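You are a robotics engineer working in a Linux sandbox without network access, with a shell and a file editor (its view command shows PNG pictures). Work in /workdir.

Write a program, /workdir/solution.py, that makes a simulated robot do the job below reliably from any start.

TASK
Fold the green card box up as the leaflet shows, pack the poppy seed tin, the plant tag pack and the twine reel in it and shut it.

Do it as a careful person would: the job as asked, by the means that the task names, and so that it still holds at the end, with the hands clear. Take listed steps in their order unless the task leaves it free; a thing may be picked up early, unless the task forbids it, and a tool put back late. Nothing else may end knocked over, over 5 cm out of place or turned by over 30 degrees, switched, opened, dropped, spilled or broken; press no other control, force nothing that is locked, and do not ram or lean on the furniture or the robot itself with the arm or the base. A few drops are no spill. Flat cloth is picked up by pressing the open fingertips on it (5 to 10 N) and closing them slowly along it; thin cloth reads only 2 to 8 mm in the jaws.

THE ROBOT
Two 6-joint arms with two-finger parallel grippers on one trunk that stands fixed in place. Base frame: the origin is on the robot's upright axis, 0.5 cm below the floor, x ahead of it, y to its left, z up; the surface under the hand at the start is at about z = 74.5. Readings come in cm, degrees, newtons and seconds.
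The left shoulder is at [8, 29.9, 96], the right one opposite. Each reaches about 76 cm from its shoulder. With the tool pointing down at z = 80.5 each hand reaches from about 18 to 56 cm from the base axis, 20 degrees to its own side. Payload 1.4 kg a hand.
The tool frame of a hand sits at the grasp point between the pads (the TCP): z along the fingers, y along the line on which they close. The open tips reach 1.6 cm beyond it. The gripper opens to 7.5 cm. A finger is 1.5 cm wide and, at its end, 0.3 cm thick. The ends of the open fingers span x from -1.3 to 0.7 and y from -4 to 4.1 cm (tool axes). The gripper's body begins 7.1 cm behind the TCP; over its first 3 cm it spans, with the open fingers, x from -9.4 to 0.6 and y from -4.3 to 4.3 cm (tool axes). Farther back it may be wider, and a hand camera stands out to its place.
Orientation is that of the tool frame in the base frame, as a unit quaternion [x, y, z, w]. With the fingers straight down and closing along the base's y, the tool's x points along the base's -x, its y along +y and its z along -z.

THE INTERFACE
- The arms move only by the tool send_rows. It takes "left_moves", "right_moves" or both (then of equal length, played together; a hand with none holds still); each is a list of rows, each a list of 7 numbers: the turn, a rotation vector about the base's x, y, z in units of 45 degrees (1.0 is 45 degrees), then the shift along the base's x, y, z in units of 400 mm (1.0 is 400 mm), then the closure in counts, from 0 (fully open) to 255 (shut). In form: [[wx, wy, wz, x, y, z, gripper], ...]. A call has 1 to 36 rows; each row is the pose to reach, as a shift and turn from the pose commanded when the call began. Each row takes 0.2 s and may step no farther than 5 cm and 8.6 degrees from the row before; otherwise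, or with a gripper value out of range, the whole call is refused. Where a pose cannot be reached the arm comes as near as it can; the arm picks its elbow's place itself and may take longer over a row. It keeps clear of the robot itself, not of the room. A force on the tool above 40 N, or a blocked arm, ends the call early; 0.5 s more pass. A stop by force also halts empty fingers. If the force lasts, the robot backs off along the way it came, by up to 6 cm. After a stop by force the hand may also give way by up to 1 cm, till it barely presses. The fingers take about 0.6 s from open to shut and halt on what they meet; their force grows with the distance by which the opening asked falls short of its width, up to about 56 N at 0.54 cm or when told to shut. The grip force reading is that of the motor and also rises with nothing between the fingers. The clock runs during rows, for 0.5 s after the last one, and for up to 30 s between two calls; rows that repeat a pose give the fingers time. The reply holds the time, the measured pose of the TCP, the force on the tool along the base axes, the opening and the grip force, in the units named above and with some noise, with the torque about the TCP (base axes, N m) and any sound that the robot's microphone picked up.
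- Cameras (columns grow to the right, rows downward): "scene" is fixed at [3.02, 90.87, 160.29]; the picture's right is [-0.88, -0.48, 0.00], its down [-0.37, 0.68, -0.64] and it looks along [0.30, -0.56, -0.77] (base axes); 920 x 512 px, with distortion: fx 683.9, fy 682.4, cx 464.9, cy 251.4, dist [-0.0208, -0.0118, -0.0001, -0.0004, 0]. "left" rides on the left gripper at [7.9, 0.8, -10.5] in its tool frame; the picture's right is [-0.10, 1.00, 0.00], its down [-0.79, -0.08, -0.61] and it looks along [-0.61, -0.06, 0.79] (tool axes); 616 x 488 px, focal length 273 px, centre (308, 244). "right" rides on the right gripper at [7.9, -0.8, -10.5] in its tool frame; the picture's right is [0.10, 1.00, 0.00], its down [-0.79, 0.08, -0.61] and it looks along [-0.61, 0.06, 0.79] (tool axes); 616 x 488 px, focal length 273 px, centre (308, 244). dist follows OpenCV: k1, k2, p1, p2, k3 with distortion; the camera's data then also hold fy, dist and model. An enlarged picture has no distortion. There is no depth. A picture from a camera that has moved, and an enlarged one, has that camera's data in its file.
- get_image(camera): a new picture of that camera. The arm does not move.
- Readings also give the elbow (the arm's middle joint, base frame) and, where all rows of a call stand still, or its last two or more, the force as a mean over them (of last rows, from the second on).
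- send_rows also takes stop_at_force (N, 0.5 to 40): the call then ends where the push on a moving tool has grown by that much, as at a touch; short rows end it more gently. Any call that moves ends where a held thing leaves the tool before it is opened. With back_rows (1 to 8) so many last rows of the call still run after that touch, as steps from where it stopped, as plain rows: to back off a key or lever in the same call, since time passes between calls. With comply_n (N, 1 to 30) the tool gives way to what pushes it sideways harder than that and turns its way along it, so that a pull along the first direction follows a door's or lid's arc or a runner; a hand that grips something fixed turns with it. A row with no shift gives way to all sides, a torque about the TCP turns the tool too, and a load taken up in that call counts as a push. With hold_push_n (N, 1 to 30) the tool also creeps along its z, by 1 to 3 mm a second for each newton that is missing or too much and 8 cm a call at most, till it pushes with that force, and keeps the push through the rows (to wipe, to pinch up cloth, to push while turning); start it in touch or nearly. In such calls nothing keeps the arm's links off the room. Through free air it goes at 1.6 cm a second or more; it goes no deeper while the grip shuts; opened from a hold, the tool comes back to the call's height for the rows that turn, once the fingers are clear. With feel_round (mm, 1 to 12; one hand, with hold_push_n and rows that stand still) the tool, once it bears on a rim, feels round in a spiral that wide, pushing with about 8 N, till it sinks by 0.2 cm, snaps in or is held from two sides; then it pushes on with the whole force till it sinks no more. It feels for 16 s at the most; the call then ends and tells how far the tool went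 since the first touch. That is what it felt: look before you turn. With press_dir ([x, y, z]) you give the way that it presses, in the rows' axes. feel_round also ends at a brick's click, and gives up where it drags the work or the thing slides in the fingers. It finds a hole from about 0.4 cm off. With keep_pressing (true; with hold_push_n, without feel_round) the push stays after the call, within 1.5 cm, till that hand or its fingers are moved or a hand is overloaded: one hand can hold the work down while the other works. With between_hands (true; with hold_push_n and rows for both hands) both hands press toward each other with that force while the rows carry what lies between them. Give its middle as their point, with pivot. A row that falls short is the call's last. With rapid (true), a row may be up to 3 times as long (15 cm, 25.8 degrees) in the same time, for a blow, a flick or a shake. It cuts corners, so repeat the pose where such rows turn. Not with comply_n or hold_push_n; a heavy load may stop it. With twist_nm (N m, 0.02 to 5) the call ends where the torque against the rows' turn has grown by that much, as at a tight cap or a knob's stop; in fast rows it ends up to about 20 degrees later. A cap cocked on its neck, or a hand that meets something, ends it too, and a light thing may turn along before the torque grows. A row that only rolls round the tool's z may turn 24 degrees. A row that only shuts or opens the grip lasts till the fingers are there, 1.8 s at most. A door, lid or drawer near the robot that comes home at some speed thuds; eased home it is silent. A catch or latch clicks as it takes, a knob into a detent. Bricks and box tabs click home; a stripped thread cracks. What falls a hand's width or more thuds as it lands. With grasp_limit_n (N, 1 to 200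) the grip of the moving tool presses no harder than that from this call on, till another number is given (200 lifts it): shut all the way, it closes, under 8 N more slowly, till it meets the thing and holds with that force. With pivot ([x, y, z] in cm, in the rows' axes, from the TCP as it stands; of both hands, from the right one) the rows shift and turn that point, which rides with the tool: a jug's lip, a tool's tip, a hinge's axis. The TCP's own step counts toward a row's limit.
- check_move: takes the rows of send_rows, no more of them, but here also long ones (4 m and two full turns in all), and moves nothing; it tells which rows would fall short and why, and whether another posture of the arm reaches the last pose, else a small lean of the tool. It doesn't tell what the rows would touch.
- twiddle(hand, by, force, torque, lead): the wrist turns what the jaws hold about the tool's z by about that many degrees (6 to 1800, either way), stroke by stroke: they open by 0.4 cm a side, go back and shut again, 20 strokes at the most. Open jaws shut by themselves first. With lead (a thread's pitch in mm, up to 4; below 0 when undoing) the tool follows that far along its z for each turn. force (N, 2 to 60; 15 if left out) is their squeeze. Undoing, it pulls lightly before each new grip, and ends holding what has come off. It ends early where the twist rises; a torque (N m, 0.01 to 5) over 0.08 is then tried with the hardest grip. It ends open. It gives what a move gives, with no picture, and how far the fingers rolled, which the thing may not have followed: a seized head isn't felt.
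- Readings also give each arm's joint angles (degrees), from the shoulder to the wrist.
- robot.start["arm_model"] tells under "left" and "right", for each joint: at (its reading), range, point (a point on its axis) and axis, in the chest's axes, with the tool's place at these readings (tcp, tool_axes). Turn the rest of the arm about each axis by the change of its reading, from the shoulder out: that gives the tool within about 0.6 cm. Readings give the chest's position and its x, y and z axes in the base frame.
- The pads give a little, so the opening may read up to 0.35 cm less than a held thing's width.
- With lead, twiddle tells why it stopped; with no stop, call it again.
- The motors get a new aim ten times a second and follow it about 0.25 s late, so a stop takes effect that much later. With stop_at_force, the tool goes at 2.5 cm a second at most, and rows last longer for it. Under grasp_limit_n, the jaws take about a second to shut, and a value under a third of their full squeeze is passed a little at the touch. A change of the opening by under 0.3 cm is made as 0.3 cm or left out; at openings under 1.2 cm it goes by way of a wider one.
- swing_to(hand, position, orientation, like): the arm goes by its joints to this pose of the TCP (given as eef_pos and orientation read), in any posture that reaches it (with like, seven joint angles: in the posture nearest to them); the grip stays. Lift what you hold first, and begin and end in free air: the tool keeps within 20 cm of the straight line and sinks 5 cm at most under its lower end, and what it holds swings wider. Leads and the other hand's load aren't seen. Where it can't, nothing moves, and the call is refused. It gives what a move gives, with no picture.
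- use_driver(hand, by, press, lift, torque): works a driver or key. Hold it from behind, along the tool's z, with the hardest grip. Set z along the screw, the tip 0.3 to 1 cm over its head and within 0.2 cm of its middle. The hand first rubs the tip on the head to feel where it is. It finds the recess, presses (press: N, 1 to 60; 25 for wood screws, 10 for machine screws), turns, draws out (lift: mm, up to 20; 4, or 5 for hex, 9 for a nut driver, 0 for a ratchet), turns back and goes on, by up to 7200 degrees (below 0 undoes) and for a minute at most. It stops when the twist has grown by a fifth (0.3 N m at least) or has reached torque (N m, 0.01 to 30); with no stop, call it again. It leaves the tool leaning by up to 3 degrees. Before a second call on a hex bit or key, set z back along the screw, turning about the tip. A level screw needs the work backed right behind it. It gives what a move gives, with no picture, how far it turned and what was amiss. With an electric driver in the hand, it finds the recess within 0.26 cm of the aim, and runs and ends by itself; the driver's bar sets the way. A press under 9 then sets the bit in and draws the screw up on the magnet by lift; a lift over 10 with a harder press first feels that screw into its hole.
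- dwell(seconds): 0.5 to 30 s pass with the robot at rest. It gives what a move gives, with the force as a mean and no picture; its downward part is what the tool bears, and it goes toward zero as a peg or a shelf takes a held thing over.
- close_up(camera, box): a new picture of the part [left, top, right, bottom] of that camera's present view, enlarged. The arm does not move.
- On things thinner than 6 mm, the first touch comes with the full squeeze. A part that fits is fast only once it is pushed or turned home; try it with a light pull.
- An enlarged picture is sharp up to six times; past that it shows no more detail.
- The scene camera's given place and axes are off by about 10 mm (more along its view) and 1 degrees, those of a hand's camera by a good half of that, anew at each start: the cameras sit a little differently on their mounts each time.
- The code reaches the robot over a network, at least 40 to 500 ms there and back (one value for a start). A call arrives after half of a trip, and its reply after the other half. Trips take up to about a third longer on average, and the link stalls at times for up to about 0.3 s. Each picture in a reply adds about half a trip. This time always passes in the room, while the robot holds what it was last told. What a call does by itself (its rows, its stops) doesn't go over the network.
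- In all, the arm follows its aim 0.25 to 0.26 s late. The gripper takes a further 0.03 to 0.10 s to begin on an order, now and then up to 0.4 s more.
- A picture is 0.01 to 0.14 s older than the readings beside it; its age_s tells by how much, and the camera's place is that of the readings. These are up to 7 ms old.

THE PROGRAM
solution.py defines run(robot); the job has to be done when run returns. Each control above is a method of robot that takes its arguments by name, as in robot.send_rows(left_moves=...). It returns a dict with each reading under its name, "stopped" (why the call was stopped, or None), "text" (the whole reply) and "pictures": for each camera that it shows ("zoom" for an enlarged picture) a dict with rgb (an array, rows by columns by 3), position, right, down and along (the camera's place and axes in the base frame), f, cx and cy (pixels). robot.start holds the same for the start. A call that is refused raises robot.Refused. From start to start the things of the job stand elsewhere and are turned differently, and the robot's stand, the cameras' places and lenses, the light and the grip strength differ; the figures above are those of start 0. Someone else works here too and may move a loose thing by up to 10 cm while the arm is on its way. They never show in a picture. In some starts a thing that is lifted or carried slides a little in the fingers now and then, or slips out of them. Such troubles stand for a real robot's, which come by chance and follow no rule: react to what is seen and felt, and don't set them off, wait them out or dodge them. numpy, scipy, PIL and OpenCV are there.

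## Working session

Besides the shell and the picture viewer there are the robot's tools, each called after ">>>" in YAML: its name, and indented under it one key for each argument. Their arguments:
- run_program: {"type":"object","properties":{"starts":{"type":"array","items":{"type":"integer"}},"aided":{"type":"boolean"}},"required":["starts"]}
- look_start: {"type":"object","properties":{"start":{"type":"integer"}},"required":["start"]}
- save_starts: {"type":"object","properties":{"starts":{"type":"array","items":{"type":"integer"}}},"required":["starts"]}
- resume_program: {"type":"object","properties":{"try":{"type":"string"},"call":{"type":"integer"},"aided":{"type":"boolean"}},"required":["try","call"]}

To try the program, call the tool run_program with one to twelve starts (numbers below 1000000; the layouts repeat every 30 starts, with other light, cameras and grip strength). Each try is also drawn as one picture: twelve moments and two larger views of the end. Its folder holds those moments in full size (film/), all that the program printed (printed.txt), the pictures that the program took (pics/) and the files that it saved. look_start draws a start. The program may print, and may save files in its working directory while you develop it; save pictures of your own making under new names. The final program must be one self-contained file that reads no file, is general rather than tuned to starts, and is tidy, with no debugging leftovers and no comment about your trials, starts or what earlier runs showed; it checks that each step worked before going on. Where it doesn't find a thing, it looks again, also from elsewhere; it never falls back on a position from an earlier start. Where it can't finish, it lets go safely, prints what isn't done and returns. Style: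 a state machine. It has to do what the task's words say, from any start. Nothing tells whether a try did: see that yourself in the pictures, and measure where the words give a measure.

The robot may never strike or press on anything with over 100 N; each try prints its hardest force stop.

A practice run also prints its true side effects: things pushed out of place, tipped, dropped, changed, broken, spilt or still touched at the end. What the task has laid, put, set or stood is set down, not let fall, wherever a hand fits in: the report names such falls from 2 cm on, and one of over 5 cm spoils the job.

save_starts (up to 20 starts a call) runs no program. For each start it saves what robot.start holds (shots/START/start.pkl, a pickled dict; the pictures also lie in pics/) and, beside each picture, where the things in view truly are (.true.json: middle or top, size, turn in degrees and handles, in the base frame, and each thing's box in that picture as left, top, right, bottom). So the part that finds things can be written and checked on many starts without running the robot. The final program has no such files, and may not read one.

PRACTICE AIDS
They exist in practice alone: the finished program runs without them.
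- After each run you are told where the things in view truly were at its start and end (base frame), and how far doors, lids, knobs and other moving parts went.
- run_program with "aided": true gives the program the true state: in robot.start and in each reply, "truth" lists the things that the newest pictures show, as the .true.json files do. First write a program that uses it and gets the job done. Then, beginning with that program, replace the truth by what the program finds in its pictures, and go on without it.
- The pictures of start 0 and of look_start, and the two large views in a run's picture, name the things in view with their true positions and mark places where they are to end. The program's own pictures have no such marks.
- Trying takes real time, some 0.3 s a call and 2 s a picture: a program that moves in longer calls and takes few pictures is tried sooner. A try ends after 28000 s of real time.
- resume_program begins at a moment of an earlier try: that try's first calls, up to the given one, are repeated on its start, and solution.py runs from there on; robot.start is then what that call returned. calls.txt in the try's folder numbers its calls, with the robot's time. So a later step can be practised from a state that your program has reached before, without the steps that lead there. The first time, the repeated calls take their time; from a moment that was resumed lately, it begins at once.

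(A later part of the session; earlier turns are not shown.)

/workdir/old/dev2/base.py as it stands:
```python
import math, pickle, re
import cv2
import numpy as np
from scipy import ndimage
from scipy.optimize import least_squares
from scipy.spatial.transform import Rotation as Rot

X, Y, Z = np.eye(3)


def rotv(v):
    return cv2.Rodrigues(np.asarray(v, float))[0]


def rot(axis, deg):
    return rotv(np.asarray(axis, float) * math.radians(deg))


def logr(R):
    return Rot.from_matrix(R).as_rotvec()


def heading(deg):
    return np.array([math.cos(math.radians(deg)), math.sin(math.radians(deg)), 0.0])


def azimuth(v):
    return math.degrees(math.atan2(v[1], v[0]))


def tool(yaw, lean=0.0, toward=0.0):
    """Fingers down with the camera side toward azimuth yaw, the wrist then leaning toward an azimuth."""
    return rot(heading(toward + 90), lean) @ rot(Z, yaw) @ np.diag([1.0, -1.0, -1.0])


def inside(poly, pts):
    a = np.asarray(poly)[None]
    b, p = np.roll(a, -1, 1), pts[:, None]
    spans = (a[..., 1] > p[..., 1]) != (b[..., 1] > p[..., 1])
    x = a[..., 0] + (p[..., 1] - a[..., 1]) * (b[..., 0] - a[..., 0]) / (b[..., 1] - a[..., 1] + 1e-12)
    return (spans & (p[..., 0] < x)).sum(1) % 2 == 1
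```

```bash
cd /workdir && cat $(ls -d runs/* | tail -1)/notes.txt | cut -c1-190
```

```text
== left_back_ear 1 451 t 533.8
455 pinch l [-0.  -9.8  2.3] e [-0.  -0.1 -0.2] F [-1  0  1] g 0.2 front 89 top 91 inner 89 fear+ 90 side+ 89 fear- 90 side- 89 bear- -1 box (41.1, 20.1, 1.0, 0)
465 LOOK 0 790/1130 [34.8 20.7 73.5] 1 err [-0.15  0.01 -0.  ] -0.2 
485 ear l [3.5 7.1 2.3] e [-0.1  0.1 -0. ] F [ 3 -1 -1] g 0.0 side+ 90 bear+ 150 box (33.7, 21.0, 1.0, 0)
491 LOOK 1 371/564 [34.9 20.6 73.5] 1 err [-0.08 -0.08 -0.  ] 0.2 bear+ 91/87
== right_back_ear 1 491 t 588.0
513 ear r [ 4.  -6.2  2.3] e [-0.  -0.  -0.1] F [2 3 0] g 0.0 bear+ 87 bear- 152 box (33.6, 20.9, 0.0, 0)
519 LOOK 2 362/561 [35.  20.6 73.5] 0 err [ 0.16  0.07 -0.  ] -0.2 bear- 95/88
== back_wall 1 519 t 620.2
525 pinch l [4.7 9.7 2.6] e [-0.5 -0.  -0.5] F [0 0 1] g 0.2 bear- 88 box (33.6, 20.7, 1.0, 0)
527 half l [10.2  9.7  3.5] e [2.  0.  0.5] F [-4  2 11] g 0.2 back 46 box (38.8, 20.8, 1.0, 46)
530 tilt l [10.3  9.7  3.5] e [0.6 0.  1.9] F [-4  1 15] g 0.23 back 49 box (39.1, 20.8, 1.0, 49)
532 back l [9.9 9.7 3.7] e [1.7 0.  0.7] F [8 0 4] g 0.23 back 46 box (38.8, 20.8, 1.0, 46)
534 down l [4.3 9.6 2.7] e [-0.9 -0.1 -0.4] F [ 2  0 -2] g 0.2 back 22 bear+ 86 box (33.3, 20.7, 1.0, 1)
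542 LOOK 3 729/1121 [34.7 20.4 73.5] 1 err [-0.15  0.05 -0.  ] 0.1 back 23/22
== back_wall 2 542 t 663.0
546 pinch l [4.9 9.7 2.6] e [-0.3  0.1 -0.4] F [0 1 0] g 0.2 box (33.7, 20.6, 1.0, 0)
548 half l [9.1 9.8 3.4] e [0.9 0.1 0.3] F [-4  0 12] g 0.2 side+ 91 back 49 bear+ 88 box (37.6, 20.7, 2.0, 49)
551 tilt l [9.4 9.8 3.2] e [-0.3  0.1  1.6] F [-5  0 14] g 0.23 top 90 back 54 bear- 87 box (38.0, 20.7, 2.0, 54)
553 back l [9.  9.8 3.5] e [0.9 0.1 0.4] F [7 0 4] g 0.23 back 51 box (37.7, 20.7, 2.0, 51)
555 down l [4.6 9.7 2.8] e [-0.6  0.  -0.3] F [ 1  1 -1] g 0.2 back 25 bear+ 86 box (33.2, 20.6, 1.0, 3)
563 LOOK 4 732/1120 [34.6 20.4 73.5] 1 err [-0.11  0.01 -0.  ] -0.2 back 25/24
== back_wall 3 563 t 704.6
567 pinch l [4.9 9.6 2.7] e [-0.3 -0.  -0.3] F [0 0 1] g 0.2 back 23 box (33.5, 20.5, 2.0, 1)
569 half l [9.1 9.6 3.5] e [0.9 0.  0.5] F [-5  0 12] g 0.2 back 49 bear+ 88 box (37.4, 20.6, 2.0, 49)
572 tilt l [10.2  9.7  2.6] e [0.5 0.1 1. ] F [-4  0 13] g 0.25 back 67 bear- 88 box (39.1, 20.7, 2.0, 67)
574 back l [9.  9.6 2.7] e [ 0.8  0.  -0.3] F [6 0 1] g 0.23 box (38.1, 20.6, 2.0, 67)
576 down l [4.3 9.7 3. ] e [-0.9  0.1 -0.1] F [ 2  0 -1] g 0.2 back 30 bear+ 86 bear- 87 box (31.9, 20.6, 2.0, 19)
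584 LOOK 5 672/1055 [33.5 20.5 73.5] 0 err [-0.12 -0.02 -0.  ] -0.2 back 29/29
== left_wing 1 584 t 745.7
588 pinch l [-0.2 -9.7  2.3] e [-0.2  0.  -0.2] F [0 0 1] g 0.2 back 29 box (32.2, 20.9, 1.0, 0)
598 LOOK 6 662/982 [31.3 19.5 73.5] 15 err [-0.15 -0.   -0.  ] 0.1 
604 pinch l [17.6 11.1  7.1] e [-0.1  0.1 -0. ] F [ 2  3 -1] g 0.2 back 28 wing+ 29 lid 1 box (30.4, 19.3, 16.0, 2)
606 over l [17.7 -6.   6. ] e [-0.2 -0.  -0.9] F [-2  1  2] g 0.2 wing+ 156 lid 4 box (30.3, 23.2, -34.0, 7)
617 LOOK 7 554/1039 [31.5 22.8 73.5] -35 err [-0.06  0.06 -0.  ] 0.1 wing+ 38/94
== right_wing 1 617 t 818.1
621 pinch l [-0.3 -9.8  2.2] e [-0.3 -0.1 -0.4] F [0 0 2] g 0.2 wing+ 94 lid 0 box (30.2, 23.0, -34.0, 0)
631 LOOK 8 602/1047 [32.7 20.6 73.5] -42 err [-0.09  0.04 -0.  ] -0.0 
635 pinch l [ 17.8 -11.1   6.6] e [-0.1 -0.2 -0.2] F [ 0 -5 -1] g 0.2 wing- 29 lid 2 box (31.5, 20.7, -41.0, 5)
637 over l [18.3 -7.   6.3] e [ 0.3  0.4 -0.4] F [-4  0  3] g 0.2 wing- 153 lid 6 box (33.0, 21.0, -45.0, 9)
648 LOOK 9 605/1073 [32.6 20.9 73.5] -42 err [-0.09  0.07 -0.  ] -0.1 wing- 90/92
== tuck 1 648 t 887.8
652 pinch r [23.2 -4.5  9.3] e [ 0.4  0.  -0.1] F [7 2 1] g 0.22 back 27 wing- 92 lid 3 tuck 32 box (31.7, 21.4, -43.0, 5)
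654 over r [21.2 -1.4  6. ] e [-0.4  0.1 -0.6] F [-1  0  2] g 0.2 back 28 lid 2 tuck 131 box (31.7, 20.6, -33.0, 14)
665 LOOK 10 744/1170 [32.7 21.1 73.5] -35 err [ 0.04 -0.03 -0.  ] 0.1 tuck 77/78
== goods 1 665 t 931.1
```

```bash
cd /workdir; ls; wc -l dev/*.py; cat dev/order.txt; cat mk.py
```

```text
__pycache__
dev
last.py
lg.py
m.png
mk.py
mk.sh
mont.py
old
pics
rec.sh
rect.png
runs
shots
solution.py
start0
   100 dev/aid.py
   170 dev/arm.py
    46 dev/base.py
    26 dev/cal.py
    23 dev/cal1.py
    35 dev/cal2.py
    17 dev/cal3.py
    15 dev/cal4.py
    37 dev/clear.py
   108 dev/dry.py
    44 dev/dryall.py
    21 dev/e1.py
    44 dev/e2.py
    30 dev/fitcol.py
    22 dev/flapopt.py
    53 dev/flapsearch.py
    66 dev/flat.py
   168 dev/job.py
    44 dev/kin.py
    27 dev/layouts.py
    74 dev/model.py
   452 dev/ops.py
    26 dev/opt.py
     3 dev/rect.py
   175 dev/see.py
     9 dev/sub.py
    13 dev/t1.py
    13 dev/tips.py
    16 dev/top.py
    14 dev/why.py
    24 dev/x1.py
    27 dev/x2.py
  1942 total
base kin model see arm ops cal aid job
"""mk.py [until] [run step]: builds solution.py for practice"""
import os,sys,glob,pickle
until=sys.argv[1] if len(sys.argv)>1 else 'fin'; res=''
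if len(sys.argv)>3:
    d=sorted(glob.glob('runs/'+sys.argv[2]+'*'))[-1]; b=pickle.load(open(d+'/saves.pkl','rb'))[sys.argv[3]]; res=b.hex(); print('try',d.split('/')[-1],'call',pickle.loads(b)['n'])
src=''.join(open('dev/%s.py'%n).read()+'\n' for n in open('dev/order.txt').read().split())
open('solution.py','w').write(src+'\nUNTIL=%r\nRESUME=%r\nCHEAT=%r\n'%(until,res,bool(os.environ.get('CHEAT'))))
compile(src,'solution.py','exec')
```

```bash
cd /workdir/dev; cat base.py kin.py model.py
```

```text
import copy
import math
import re

import cv2
import numpy as np
from scipy import ndimage
from scipy.optimize import least_squares
from scipy.spatial.transform import Rotation as Rot

X, Y, Z = np.eye(3)


def rotv(v):
    return cv2.Rodrigues(np.asarray(v, float))[0]


def rot(axis, deg):
    return rotv(np.asarray(axis, float) * math.radians(deg))


def logr(R):
    return Rot.from_matrix(R).as_rotvec()


def heading(deg):
    return np.array([math.cos(math.radians(deg)), math.sin(math.radians(deg)), 0.0])


def azimuth(v):
    return math.degrees(math.atan2(v[1], v[0]))


def tool(yaw, lean=0.0, toward=0.0):
    """Fingers down with the camera side toward azimuth yaw, the wrist then leaning toward an azimuth."""
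    return rot(heading(toward + 90), lean) @ rot(Z, yaw) @ np.diag([1.0, -1.0, -1.0])


def inside(poly, pts):
    a = np.asarray(poly)[None]
    b, p = np.roll(a, -1, 1), pts[:, None]
    spans = (a[..., 1] > p[..., 1]) != (b[..., 1] > p[..., 1])
    x = a[..., 0] + (p[..., 1] - a[..., 1]) * (b[..., 0] - a[..., 0]) / (b[..., 1] - a[..., 1] + 1e-12)
    return (spans & (p[..., 0] < x)).sum(1) % 2 == 1


SIDE = {"left": 1.0, "right": -1.0}
LOW = np.array([-148.0, -88, 2, -88, 2, -118])
HIGH = np.array([173.0, 118, 175, 88, 178, 118])
FORE = math.hypot(24.5, 6.0)
FORE_ANG = math.atan2(6.0, 24.5)
def Rx(a): c, s = math.cos(a), math.sin(a); return np.array([[1, 0, 0], [0, c, -s], [0, s, c]])
def Ry(a): c, s = math.cos(a), math.sin(a); return np.array([[c, 0, s], [0, 1, 0], [-s, 0, c]])
def Rz(a): c, s = math.cos(a), math.sin(a); return np.array([[c, -s, 0], [s, c, 0], [0, 0, 1]])
def joints_of(r, h):
    return np.delete(np.array(r[h + "_joint angles"], float), 2)
def fk(h, q, full=False):
    s = SIDE[h]; a = np.radians(np.asarray(q) - [0, 0, 90, 0, 90, 0])
    R = Rz(-s * a[0]); p0 = np.array([6.0, 30 * s, 96]); p1 = p0 + R @ [2.0, 0, 0]
    ay = R[:, 1]
    R = R @ Ry(a[1]); p2 = p1 + R @ [0, 0, 26.4]
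    R = R @ Ry(a[2]); p3 = p2 + R @ [24.5, 0, 6]
    R = R @ Ry(a[3]); p4 = p3 + R @ [7.4, 0, 0]
    a5 = s * R[:, 2]
    R = R @ Rz(s * a[4]) @ Rx(-s * a[5])
    p = p4 + R @ [16.63, 0, -4.4]
    T = R @ Ry(math.pi / 2)
    if full:
        return p, T, np.array([p0, p1, p2, p3, p4, p4]), np.array([-s * Z, ay, ay, ay, a5, -s * R[:, 0]])
    return p, T
def ik(h, p, T):
    """Joint angles for a tool pose and the least margin (degrees) to a joint's limit."""
    s = SIDE[h]
    w = p - 16.63 * T[:, 2] - 4.4 * T[:, 0] - [6.0, 30 * s, 96]
    yaw = math.atan2(w[1], w[0])
    R = Rz(-yaw) @ T @ Ry(-math.pi / 2)
    pitch = math.atan2(-R[2, 0], R[0, 0])
    if pitch < -math.pi / 2: pitch += 2 * math.pi
    side = math.asin(max(-1, min(1, R[1, 0])))
    M = Rz(-side) @ Ry(-pitch) @ R
    roll = math.atan2(M[2, 1], M[1, 1])
    r = math.hypot(w[0], w[1]) - 2 - 7.4 * math.cos(pitch); z = w[2] + 7.4 * math.sin(pitch)
    d = math.hypot(r, z)
    c = (d * d - 26.4 ** 2 - FORE ** 2) / (2 * 26.4 * FORE)
    if abs(c) >= 1: return None, -abs(d - 26.4 - FORE) * 3 - 10
    bend = math.acos(c)
    q2 = math.atan2(r, z) - math.atan2(FORE * math.sin(bend), 26.4 + FORE * c)
    q3 = bend - math.pi / 2 + FORE_ANG
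    q = np.degrees([-s * yaw, q2, q3, pitch - q2 - q3, s * side, -s * roll]) + [0, 0, 90, 0, 90, 0]
    return q, min(np.min(q - LOW), np.min(HIGH - q), 0.3 * (math.degrees(bend) - 8))
HALF = 0.15
def mirror(poly):
    return [(u, -v) for u, v in poly][::-1]
def both(half):
    return half + mirror(half)
_SIDE = [(6.32, 9.66), (6.32, 14.39), (-6.32, 14.39), (-6.32, 9.66)]
_FEAR = [(-6.32, 10.01), (-6.32, 14.19), (-10.25, 14.19), (-12.23, 13.17), (-12.23, 10.01)]
_BEAR = [(11.7, 10.01), (11.7, 13.22), (9.7, 14.2), (6.32, 14.2), (6.32, 10.01)]
_WING = [(22.97, 9.24), (21.44, 13.17), (16.25, 13.17), (14.83, 12.49), (13.57, 11.71), (12.65, 10.87), (12.14, 10.01), (11.96, 9.24)]
# name: parent, a point of the crease, its axis, outline (counter-clockwise, in the flat blank)
PANELS = {
    "base": (None, None, None, both([(6.66, 9.66), (-6.66, 9.66)])),
    "side+": ("base", (0, 9.66), (1, 0), _SIDE),
    "side-": ("base", (0, -9.66), (-1, 0), mirror(_SIDE)),
    "fear+": ("side+", (-6.32, 0), (0, 1), _FEAR),
    "fear-": ("side-", (-6.32, 0), (0, 1), mirror(_FEAR)),
    "bear+": ("side+", (6.32, 0), (0, -1), _BEAR),
    "bear-": ("side-", (6.32, 0), (0, -1), mirror(_BEAR)),
    "front": ("base", (-6.66, 0), (0, 1), both([(-6.66, 9.8), (-11.36, 9.8)])),
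    "top": ("front", (-11.36, 0), (0, 1), both([(-11.36, 9.38), (-12.04, 9.35)])),
    "inner": ("top", (-12.04, 0), (0, 1), both([(-12.04, 9.35), (-16.41, 9.07), (-16.41, 7.04), (-16.71, 6.89), (-16.71, 3.74), (-16.41, 3.57)])),
    "back": ("base", (6.66, 0), (0, -1), both([(11.37, 9.66), (6.66, 9.66)])),
    "lid": ("back", (11.37, 0), (0, -1), both([(23.71, 9.24), (11.37, 9.24)])),
    "wing+": ("lid", (0, 9.24), (1, 0), _WING),
    "wing-": ("lid", (0, -9.24), (-1, 0), mirror(_WING)),
    "tuck": ("lid", (23.71, 0), (0, -1), both([(27.53, 7.61), (23.71, 8.75)])),
}
NAMES = list(PANELS)


def chain(name):
    return [name] + chain(PANELS[name][0]) if PANELS[name][0] else []


HANGS_ON = np.array([[crease in chain(name) for crease in NAMES] for name in NAMES])


class Box:
    """Pose of the base panel and the angle of every crease."""

    def __init__(self, R, p, angles=None):
        self.R, self.p = R, p
        self.angles = dict(angles or dict.fromkeys(PANELS, 0.0))

    def but(self, angles, keep="base"):
        """The box with some creases at other angles while one panel keeps its place."""
        shape = Box(np.eye(3), np.zeros(3), {**self.angles, **angles})
        (R0, p0), (R1, p1) = self.frame(keep), shape.frame(keep)
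        return Box(R0 @ R1.T, p0 - R0 @ R1.T @ p1, shape.angles)

    def moved(self, shift=0.0, turn=0.0):
        return Box(rot(Z, turn) @ self.R, self.p + shift, self.angles)

    def at(self, u, v, z=0.0):
        return self.p + self.R @ [u, v, z]

    def frame(self, name):
        """Turn and shift that take a point of the flat blank to where this panel has it."""
        parent, point, axis, _ = PANELS[name]
        if parent is None:
            return self.R, self.p
        R, p = self.frame(parent)
        turn, c = rot([*axis, 0], self.angles[name]), np.array([*point, 0.0])
        return R @ turn, p + R @ (c - turn @ c)

    def on(self, name, u, v, z=0.0):
        R, p = self.frame(name)
        return p + R @ [u, v, z]

    def creases(self):
        """Axis and a point of every panel's crease."""
        rows = [(self.frame(name)[0] @ [*axis, 0], self.on(name, *point)) if point else (Z, self.p) for name, (_, point, axis, _) in PANELS.items()]
        return map(np.array, zip(*rows))
```

```bash
cd /workdir/dev; cat see.py arm.py
```

```text
# ---------------------------------------------------------------- seeing the box

class View:
    """A picture with its camera's axes R (right, down, along) and place p."""

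    def __init__(s, pic, R=None, p=None):
        s.rgb, s.f, s.centre = pic["rgb"], pic["f"], np.array([pic["cx"], pic["cy"]]) - 0.5
        s.R = np.array([pic["right"], pic["down"], pic["along"]], float).T if R is None else R
        s.p = np.array(pic["position"], float) if p is None else p
        if "dist" in pic:
            lens, plain = (np.array([[s.f, 0, s.centre[0]], [0, fy, s.centre[1]], [0, 0, 1]]) for fy in (pic["fy"], s.f))
            s.rgb = cv2.undistort(np.ascontiguousarray(s.rgb), lens, np.array(pic["dist"], float), None, plain)
        red, green, _ = cv2.split(cv2.GaussianBlur(s.rgb.astype("f4"), (0, 0), 0.8))
        s.excess, s.light = green - red, green + red + 20

    def pixels(s, points):
        d = (points - s.p) @ s.R
        return d[..., :2] / np.maximum(d[..., 2:], 0.1) * s.f + s.centre

    def read(s, image, pixels):
        xy = np.clip(pixels, -9, 9999).astype("f4")
        return cv2.remap(image, xy[..., 0], xy[..., 1], cv2.INTER_LINEAR)

    def shows(s, pixels, border=4):
        return ((pixels > border) & (pixels < np.array(s.rgb.shape[1::-1]) - 1 - border)).all(-1)

    def nudged(s, change):
        """The same picture from a camera turned about a point 14 cm ahead (degrees) and shifted."""
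        view = copy.copy(s)
        view.R = rotv(np.radians(change[:3])) @ s.R
        view.p = s.p + 14 * (s.R[:, 2] - view.R[:, 2]) + change[3:]
        return view


def outline_samples():
    """Points along every panel's outline: panel, place, outward normal, and the crease there (-1 at a cut, -2 at a slit)."""
    rows = []
    for i, name in enumerate(NAMES):
        poly = np.array(PANELS[name][3])
        for a, b in zip(poly, np.roll(poly, -1, 0)):
            length = np.linalg.norm(b - a)
            normal, count = np.array([b[1] - a[1], a[0] - b[0]]) / length, int(length / 0.4)
            for t in (np.arange(count) + 0.5) / max(count, 1):
                p, crease = a + (b - a) * t, -1
                for j, other in enumerate(NAMES):
                    near, far = inside(PANELS[other][3], p + np.outer([0.05, 0.5], normal))
                    if near and (PANELS[name][0] == other or PANELS[other][0] == name):
                        crease = max(i, j)
                    elif (near or far) and crease == -1:
                        crease = -2
                rows.append((i, [*p, 0], [*normal, 0], crease))
    return [np.array(column) for column in zip(*rows)]


EDGE_PANEL, EDGE_POINT, EDGE_NORMAL, EDGE_CREASE = outline_samples()


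def visible_edges(box, view):
    """The outline points at which this view should show green card ending: their numbers, places, pixels and normals."""
    Rs, ps = map(np.array, zip(*[box.frame(name) for name in NAMES]))
    eyes = np.einsum("ki,kij->kj", view.p - ps, Rs)
    R, eye = Rs[EDGE_PANEL], eyes[EDGE_PANEL] - EDGE_POINT
    points = ps[EDGE_PANEL] + np.einsum("nij,nj->ni", R, EDGE_POINT + HALF * np.sign(eye[:, 2:]) * Z)
    normals = np.einsum("nij,nj->ni", R, EDGE_NORMAL)
    folds = np.array([box.angles[name] for name in NAMES] + [max(box.angles.values()), 180])[EDGE_CREASE]
    pixels = view.pixels(points)
    seen = (folds > 45) & ((EDGE_CREASE < 0) | (eye[:, 2] < 0)) & view.shows(pixels) & (np.abs(eye[:, 2]) > 0.08 * np.linalg.norm(eye, axis=1))
    for k, name in enumerate(NAMES):
        local = (points - ps[k]) @ Rs[k]
        behind = np.flatnonzero(seen & (local[:, 2] * np.sign(eyes[k, 2]) < -0.05) & (EDGE_PANEL != k))
        local = local[behind]
        seen[behind] &= ~inside(PANELS[name][3], (local + (eyes[k] - local) * local[:, 2:] / (local[:, 2:] - eyes[k, 2]))[:, :2])
    points, pixels, normals = points[seen], pixels[seen], normals[seen]
    along = view.pixels(points + 0.01 * np.cross(R[seen, :, 2], normals)) - pixels
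    out = along[:, ::-1] * [1, -1] / (np.linalg.norm(along, axis=1)[:, None] + 1e-9)
    out *= np.sign(((view.pixels(points + 0.01 * normals) - pixels) * out).sum(1))[:, None]
    return np.flatnonzero(seen), points, pixels, out


def green_ends(view, pixels, out, reach):
    """How far out from each pixel the green ends; infinite where it doesn't within reach."""
    steps = np.arange(-reach - 2.5, reach + 2.51, 0.5)
    line = pixels[:, None] + out[:, None] * steps[:, None]
    excess, light = view.read(view.excess, line), view.read(view.light, line)
    slope = excess[:, 2:-6] - excess[:, 6:-2]
    before, after, steps = excess[:, 1:-9], excess[:, 8:-2], steps[5:-5]
    ends = (slope[:, 1:-1] >= np.maximum(slope[:, :-2], slope[:, 2:])) & (slope[:, 1:-1] > 3)
    ends &= (before > 0.08 * light[:, 1:-9]) & (after < 0.65 * before) & view.shows(line[:, 5:-5])
    cost = np.where(ends, np.abs(steps) / reach + np.clip(after / (np.abs(before) + 1), 0, 1), np.inf)
    return np.where(ends.any(1), steps[cost.argmin(1)], np.inf)


def fit_box(views, box, pose=(2, 2, 0.01, 5), creases=None, camera=(0.3, 0.15), reaches=(24, 16, 10, 6, 4, 3, 3)):
    """Fit the model's outline to the views. pose, creases and camera say how far each may be off (cm, degrees).

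    Returns the box, the views with corrected cameras, and for each panel how many outline points fit and were looked for."""
    spread = np.r_[pose, [(creases or {}).get(name, 0.01) for name in NAMES], np.tile(np.repeat(camera, 3), len(views))]
    x, first = np.zeros(len(spread)), 4 + len(NAMES)

    def state():
        angles = {name: box.angles[name] + d for name, d in zip(NAMES, x[4:first])}
        return Box(rot(Z, x[3]) @ box.R, box.p + x[:3], angles), [v.nudged(c) for v, c in zip(views, x[first:].reshape(-1, 6))]
    for reach in reaches:
        now, cameras = state()
        axes, pivots = now.creases()
        rows, errors, panels = [np.zeros((0, len(x)))], [np.zeros(0)], [np.zeros(0, int)]
        for k, view in enumerate(cameras):
            index, points, pixels, out = visible_edges(now, view)
            if len(index) == 0:
                continue
            d = (points - view.p) @ view.R
            pull = np.c_[out, -(out * d[:, :2]).sum(1) / d[:, 2]] * view.f / d[:, 2:] @ view.R.T
            J = np.zeros((len(index), len(x)))
            J[:, :3], J[:, 3] = pull, np.radians(np.cross(points - now.p, pull)[:, 2])
            J[:, 4:first] = np.radians((np.cross(points[:, None] - pivots, pull[:, None]) * axes).sum(2)) * HANGS_ON[EDGE_PANEL[index]]
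            J[:, first + 6 * k:first + 6 * k + 6] = -np.c_[np.radians(np.cross(points - view.p - 14 * view.R[:, 2], pull)), pull]
            rows.append(J), errors.append(green_ends(view, pixels, out, reach)), panels.append(EDGE_PANEL[index])
        error, panel = np.concatenate(errors), np.concatenate(panels)
        J, e, step = np.vstack(rows)[np.isfinite(error)], error[np.isfinite(error)], np.zeros(len(x))
        for width in reach * np.array([1, 0.6, 0.4, 0.4]):
            weight = 1 / (1 + ((e - J @ step) / width) ** 2) ** 2 / (reach / 2) ** 2
            step = np.linalg.solve((J.T * weight) @ J + np.diag(spread ** -2.0), (J.T * weight) @ e - x / spread ** 2)
        x = x + step
    return (*state(), np.bincount(panel, np.abs(error) < 1.6, len(NAMES)), np.bincount(panel, minlength=len(NAMES)))


def search_box(views, box, turns):
    """The shift and turn on the table at which the box's silhouette covers most green."""
    cell, corner = 0.5, np.array([-15.0, -50.0])
    grid = np.stack(np.meshgrid(np.arange(240), np.arange(300)), -1) * cell + corner
    maps = []
    for view in views:
        evidence = np.where(view.excess > 0.1 * view.light, 1.0, -1.0 * (view.light > 160)).astype("f4")
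        maps.append(view.read(evidence, view.pixels(np.dstack([grid, np.full(grid.shape[:2], box.p[2])]))))
    best = -np.inf, box
    for turn in turns:
        trial, score = box.moved(turn=turn), 0
        for view, evidence in zip(views, maps):
            shape = np.zeros((141, 141), "f4")
            for name in NAMES:
                rays = np.array([trial.on(name, *c) for c in PANELS[name][3]]) - view.p
                flat = (view.p + rays * (box.p[2] - view.p[2]) / np.minimum(rays[:, 2:], -1) - box.p)[:, :2]
                cv2.fillPoly(shape, [np.round(flat / cell + 70).astype("i4")], 1)
            score = score + cv2.matchTemplate(evidence, 1.5 * shape - 0.5 * cv2.dilate(shape, np.ones((9, 9))), cv2.TM_CCORR)
        _, top, _, place = cv2.minMaxLoc(score)
        if top > best[0]:
            best = top, trial.moved(np.r_[corner + (np.array(place) + 70) * cell - box.p[:2], 0])
    return best[1]


def locate_box(views, box, pose, camera, loose):
    """The box as the views show it; loose gives the angles to try for creases that may stand anywhere."""
    creases = {name: 30 if name in loose else 3 if box.angles[name] else 0.01 for name in NAMES}
    starts = [box] + [box.but(dict(zip(loose, angles))) for angles in zip(*loose.values())]

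    def best(fits):
        return max(fits, key=lambda fit: fit[2].sum() - 0.25 * fit[3].sum())
    fit = best([fit_box(views, start, pose, creases, camera) for start in starts])
    if fit[2].sum() < 0.4 * fit[3].sum() and pose[0] > 1:
        fit = best([fit, fit_box(views, search_box(views, box, range(-180, 180, 10)), pose, creases, camera)])
    fit[0].angles.update({name: 0.0 for name in NAMES if creases[name] < 1})
    return fit[0], fit[2].sum(), fit[3].sum()


def finger_tips(views):
    """Pixels of the two open fingertips, which stay dark in all pictures of a hand's camera."""
    bright = np.max([cv2.GaussianBlur(view.rgb.max(2).astype("f4"), (0, 0), 0.6) for view in views], 0)
    tips = []
    for left in (207, 355):
        part = cv2.resize(bright[180:260, left:left + 50], None, fx=8, fy=8, interpolation=cv2.INTER_CUBIC)
        labels, _ = ndimage.label(part < (np.percentile(part[480:], 15) + np.median(part[:200])) / 2)
        ys, xs = np.nonzero(labels == np.bincount(labels[-8:].ravel(), minlength=2)[1:].argmax() + 1)
        tips.append([left + (xs[ys < ys.min() + 20].mean() + 0.5) / 8, 180 + (np.sort(ys)[10] + 0.5) / 8])
    return np.array(tips)

TIP = np.array([0.15, 0.0, 1.55])
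LAG = np.array([0.2, 1.2, 0.8, 0.7, 0.65, 0.85])
SAG = np.array([0, 0, 0.4, -0.1, 0, 0])
STIFF = np.array([80.0, 80, 80, 10, 10, 10]) / 1.1
CAM_R = {h: Rot.from_matrix(np.array([[-0.0974 * s, 0.9952, 0], [-0.787, -0.0768 * s, -0.6122], [-0.6093, -0.0597 * s, 0.7907]]).T).as_matrix() for h, s in SIDE.items()}
CAM_P = {h: np.array([7.9, 0.785 * s, -10.39]) for h, s in SIDE.items()}
TIP_MARKS = np.array([[0.68, -3.85, 1.52], [0.68, 3.85, 1.52]])


def finger_surface():
    """Points on the finger whose pad faces -y, from the middle of the pad's end."""
    pts = []
    for depth in np.arange(0, 7.01, 0.2):
        back = np.interp(depth, [0, 2, 4, 6, 7], [-0.4, -1.6, -3.0, -6.0, -9.4])
        thick = np.interp(depth, [0, 2.5, 6.5], [0.28, 0.7, 2.5])
        for x in np.linspace(back, 0.6, 3 + int(2 * (0.6 - back))):
            pts += [(x - TIP[0], 0, -depth), (x - TIP[0], thick, -depth)]
    return np.array(pts)


FINGER = finger_surface()


class Trouble(Exception):
    """A step cannot go on as planned."""


class Arm:
    def __init__(s, bot, h):
        s.bot, s.name, s.side = bot, h, SIDE[h]
        s.off, s.mount = np.zeros(6), np.zeros(6)
        s.cmd = (*s.measured(), 255 * max(0, 1 - s.opening() / 7.5))
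        s.restart()

    def opening(s):
        return s.bot.last[s.name + "_opening"]

    def measured(s):
        r = s.bot.last
        return np.array(r[s.name + "_eef_pos"], float), Rot.from_quat(r[s.name + "_orientation"]).as_matrix()

    def restart(s):
        """Plan on from where the arm has got to."""
        s.aim, s.gap, s.way, s.force = s.q(), 7.5 * (1 - s.cmd[2] / 255), np.zeros(6), np.zeros(3)

    def q(s):
        return joints_of(s.bot.last, s.name)

    def tip(s, q=None):
        p, T = fk(s.name, (s.q() if q is None else q) + s.off)
        return p + T @ TIP, T

    def target(s):
        return s.tip(s.aim)

    def camera(s, q=None, off=None, mount=None):
        off = s.off if off is None else off
        m = s.mount if mount is None else mount
        p, T = fk(s.name, (s.q() if q is None else q) + off)
        return T @ rotv(np.radians(m[:3])) @ CAM_R[s.name], p + T @ (CAM_P[s.name] + m[3:])

    def view(s):
        return View(s.bot.picture(s.name), *s.camera())

    def margin(s, p, T):
        q, m = ik(s.name, p - T @ TIP, T)
        return m if q is None else min(m, np.min(q - s.off - LOW), np.min(HIGH - q + s.off))

    def solve(s, p, T):
        if s.margin(p, T) < -2:
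            raise Trouble(f"the {s.name} hand cannot reach {np.round(p)}")
        return ik(s.name, p - T @ TIP, T)[0] - s.off

    def plan(s, ways, step=2.5, turn=5.5):
        """Rows (joints, gap, force) through waypoints with p, R, gap, force; 'swing' goes by the joints."""
        q, gap, force, rows = s.aim, s.gap, s.force, []
        for w in ways:
            p, R = s.tip(q)
            p1, R1, gap1, force1 = w.get("p", p), w.get("R", R), w.get("gap", gap), np.array(w.get("force", force), float)
            rv, q1 = logr(R1 @ R.T), s.solve(p1, R1)
            n = max(w.get("n", 1), np.linalg.norm(p1 - p) / step, math.degrees(np.linalg.norm(rv)) / turn)
            if w.get("swing"):
                n = max(n / 1.3, np.abs(q1 - q).max() / 7, 1)
            n = math.ceil(n - 1e-6)
            for t in np.arange(1, n + 1) / n:
                qt = q + (q1 - q) * t if w.get("swing") else s.solve(p + (p1 - p) * t, rotv(rv * t) @ R)
                rows.append((qt, gap + (gap1 - gap) * t, force + (force1 - force) * t))
                s.bot.planned(s, rows[-1], w)
            q, gap, force = q1, gap1, force1
        return rows

    def command(s, q, gap, force):
        """The pose to ask for so that the soft joints come to q and push with that force."""
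        s.way = np.clip(s.way + (q - s.aim) / 0.15, -1, 1)
        s.aim, s.gap, s.force = q, gap, force
        p, T, points, axes = fk(s.name, q, True)
        torque = (axes * np.cross(p + T @ TIP - points, force)).sum(1) / 100
        asked = q - SAG + LAG * s.way + np.degrees(torque / STIFF)
        return (*fk(s.name, np.clip(asked, LOW + 0.5, HIGH - 0.5)), 255 * (1 - gap / 7.5))

    def shortfall(s, along, free):
        """The push that is missing to bring the fingertips to their target."""
        p, T, points, axes = fk(s.name, s.aim, True)
        J = np.cross(axes, p + T @ TIP - points)
        J, error = J @ along * free, (s.target()[0] - s.tip()[0]) @ along * free
        return np.linalg.solve((J.T / STIFF) @ J / 100 + 0.02 * np.eye(3), error)

    def move(s, *ways, step=2.5, turn=5.5, **options):
        s.bot.play({s: s.plan(ways, step, turn)}, **options)


class Bot:
    def __init__(s, robot):
        s.robot, s.last, s.clicks = robot, robot.start, 0
        s.arms = s.left, s.right = Arm(s, "left"), Arm(s, "right")

    def planned(s, arm, row, way):
        pass

    def call(s, name, **args):
        return getattr(s.robot, name)(**args)

    def rows(s, steps):
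        return {arm.name + "_moves": [[*map(float, logr(R @ arm.cmd[1].T) * 4 / math.pi), *map(float, (p - arm.cmd[0]) / 40), float(np.clip(grip, 0, 255))]
                                      for p, R, grip in (step[arm] for step in steps)] for arm in steps[0]}

    def cleared(s, steps):
        """The steps, bent outward where an arm would come too near the robot itself."""
        for _ in range(6):
            text = s.call("check_move", **s.rows(steps))["text"]
            short = {arm: [int(n) for rows in re.findall(arm.name + r" hand would fall short: row ([\d, ]*\d)", text) for n in rows.split(",")] for arm in steps[0]}
            if not any(short.values()):
                return steps
            for arm, rows in short.items():
                for i, step in enumerate(steps, 1):
                    share = max([0] + [1 - abs(i - row) / 5 for row in rows])
                    step[arm] = (step[arm][0] + 0.6 * share * heading(35 * arm.side), *step[arm][1:])
        raise Trouble("the way is not free: " + text)

    def play(s, plans, rest=0, **options):
        """Send planned rows. Card that springs from between the fingers ends a call; the rest is then sent anew."""
        goals = [{arm: arm.command(*rows[min(i, len(rows) - 1)]) for arm, rows in plans.items()} for i in range(max(map(len, plans.values())) + rest)]
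        while goals:
            steps, last = [], {arm: arm.cmd for arm in goals[0]}
            for goal in goals:
                change = {arm: (goal[arm][0] - p, logr(goal[arm][1] @ R.T), goal[arm][2] - grip) for arm, (p, R, grip) in last.items()}
                n = math.ceil(max(max(1, np.linalg.norm(dp) / 4.3, math.degrees(np.linalg.norm(dr)) / 8.2) for dp, dr, _ in change.values()) - 1e-6)
                for t in np.arange(1, n + 1) / n:
                    steps.append({arm: (last[arm][0] + dp * t, rotv(dr * t) @ last[arm][1], last[arm][2] + dg * t) for arm, (dp, dr, dg) in change.items()})
                last = goal
            part, goals = s.cleared(steps[:36]), steps[36:]
            s.last = s.call("send_rows", **s.rows(part), **options)
            s.clicks += s.last["text"].count("click")
            for arm, cmd in part[-1].items():
                arm.cmd = cmd
            if s.last["stopped"]:
                row = re.search(r"row (\d+).*left the tool", s.last["stopped"])
                if row:
                    goals, options = [{arm: step.get(arm, arm.cmd) for arm in s.arms} for step in steps[min(int(row[1]), len(steps) - 1):]], {}
                for arm in s.arms:
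                    arm.cmd = (*arm.measured(), arm.cmd[2])
                if not row:
                    raise Trouble(s.last["stopped"])

    def wait(s, seconds):
        s.last = s.call("dwell", seconds=seconds)
        s.clicks += s.last["text"].count("click")

    def picture(s, camera):
        return s.call("get_image", camera=camera)["pictures"][camera]
```

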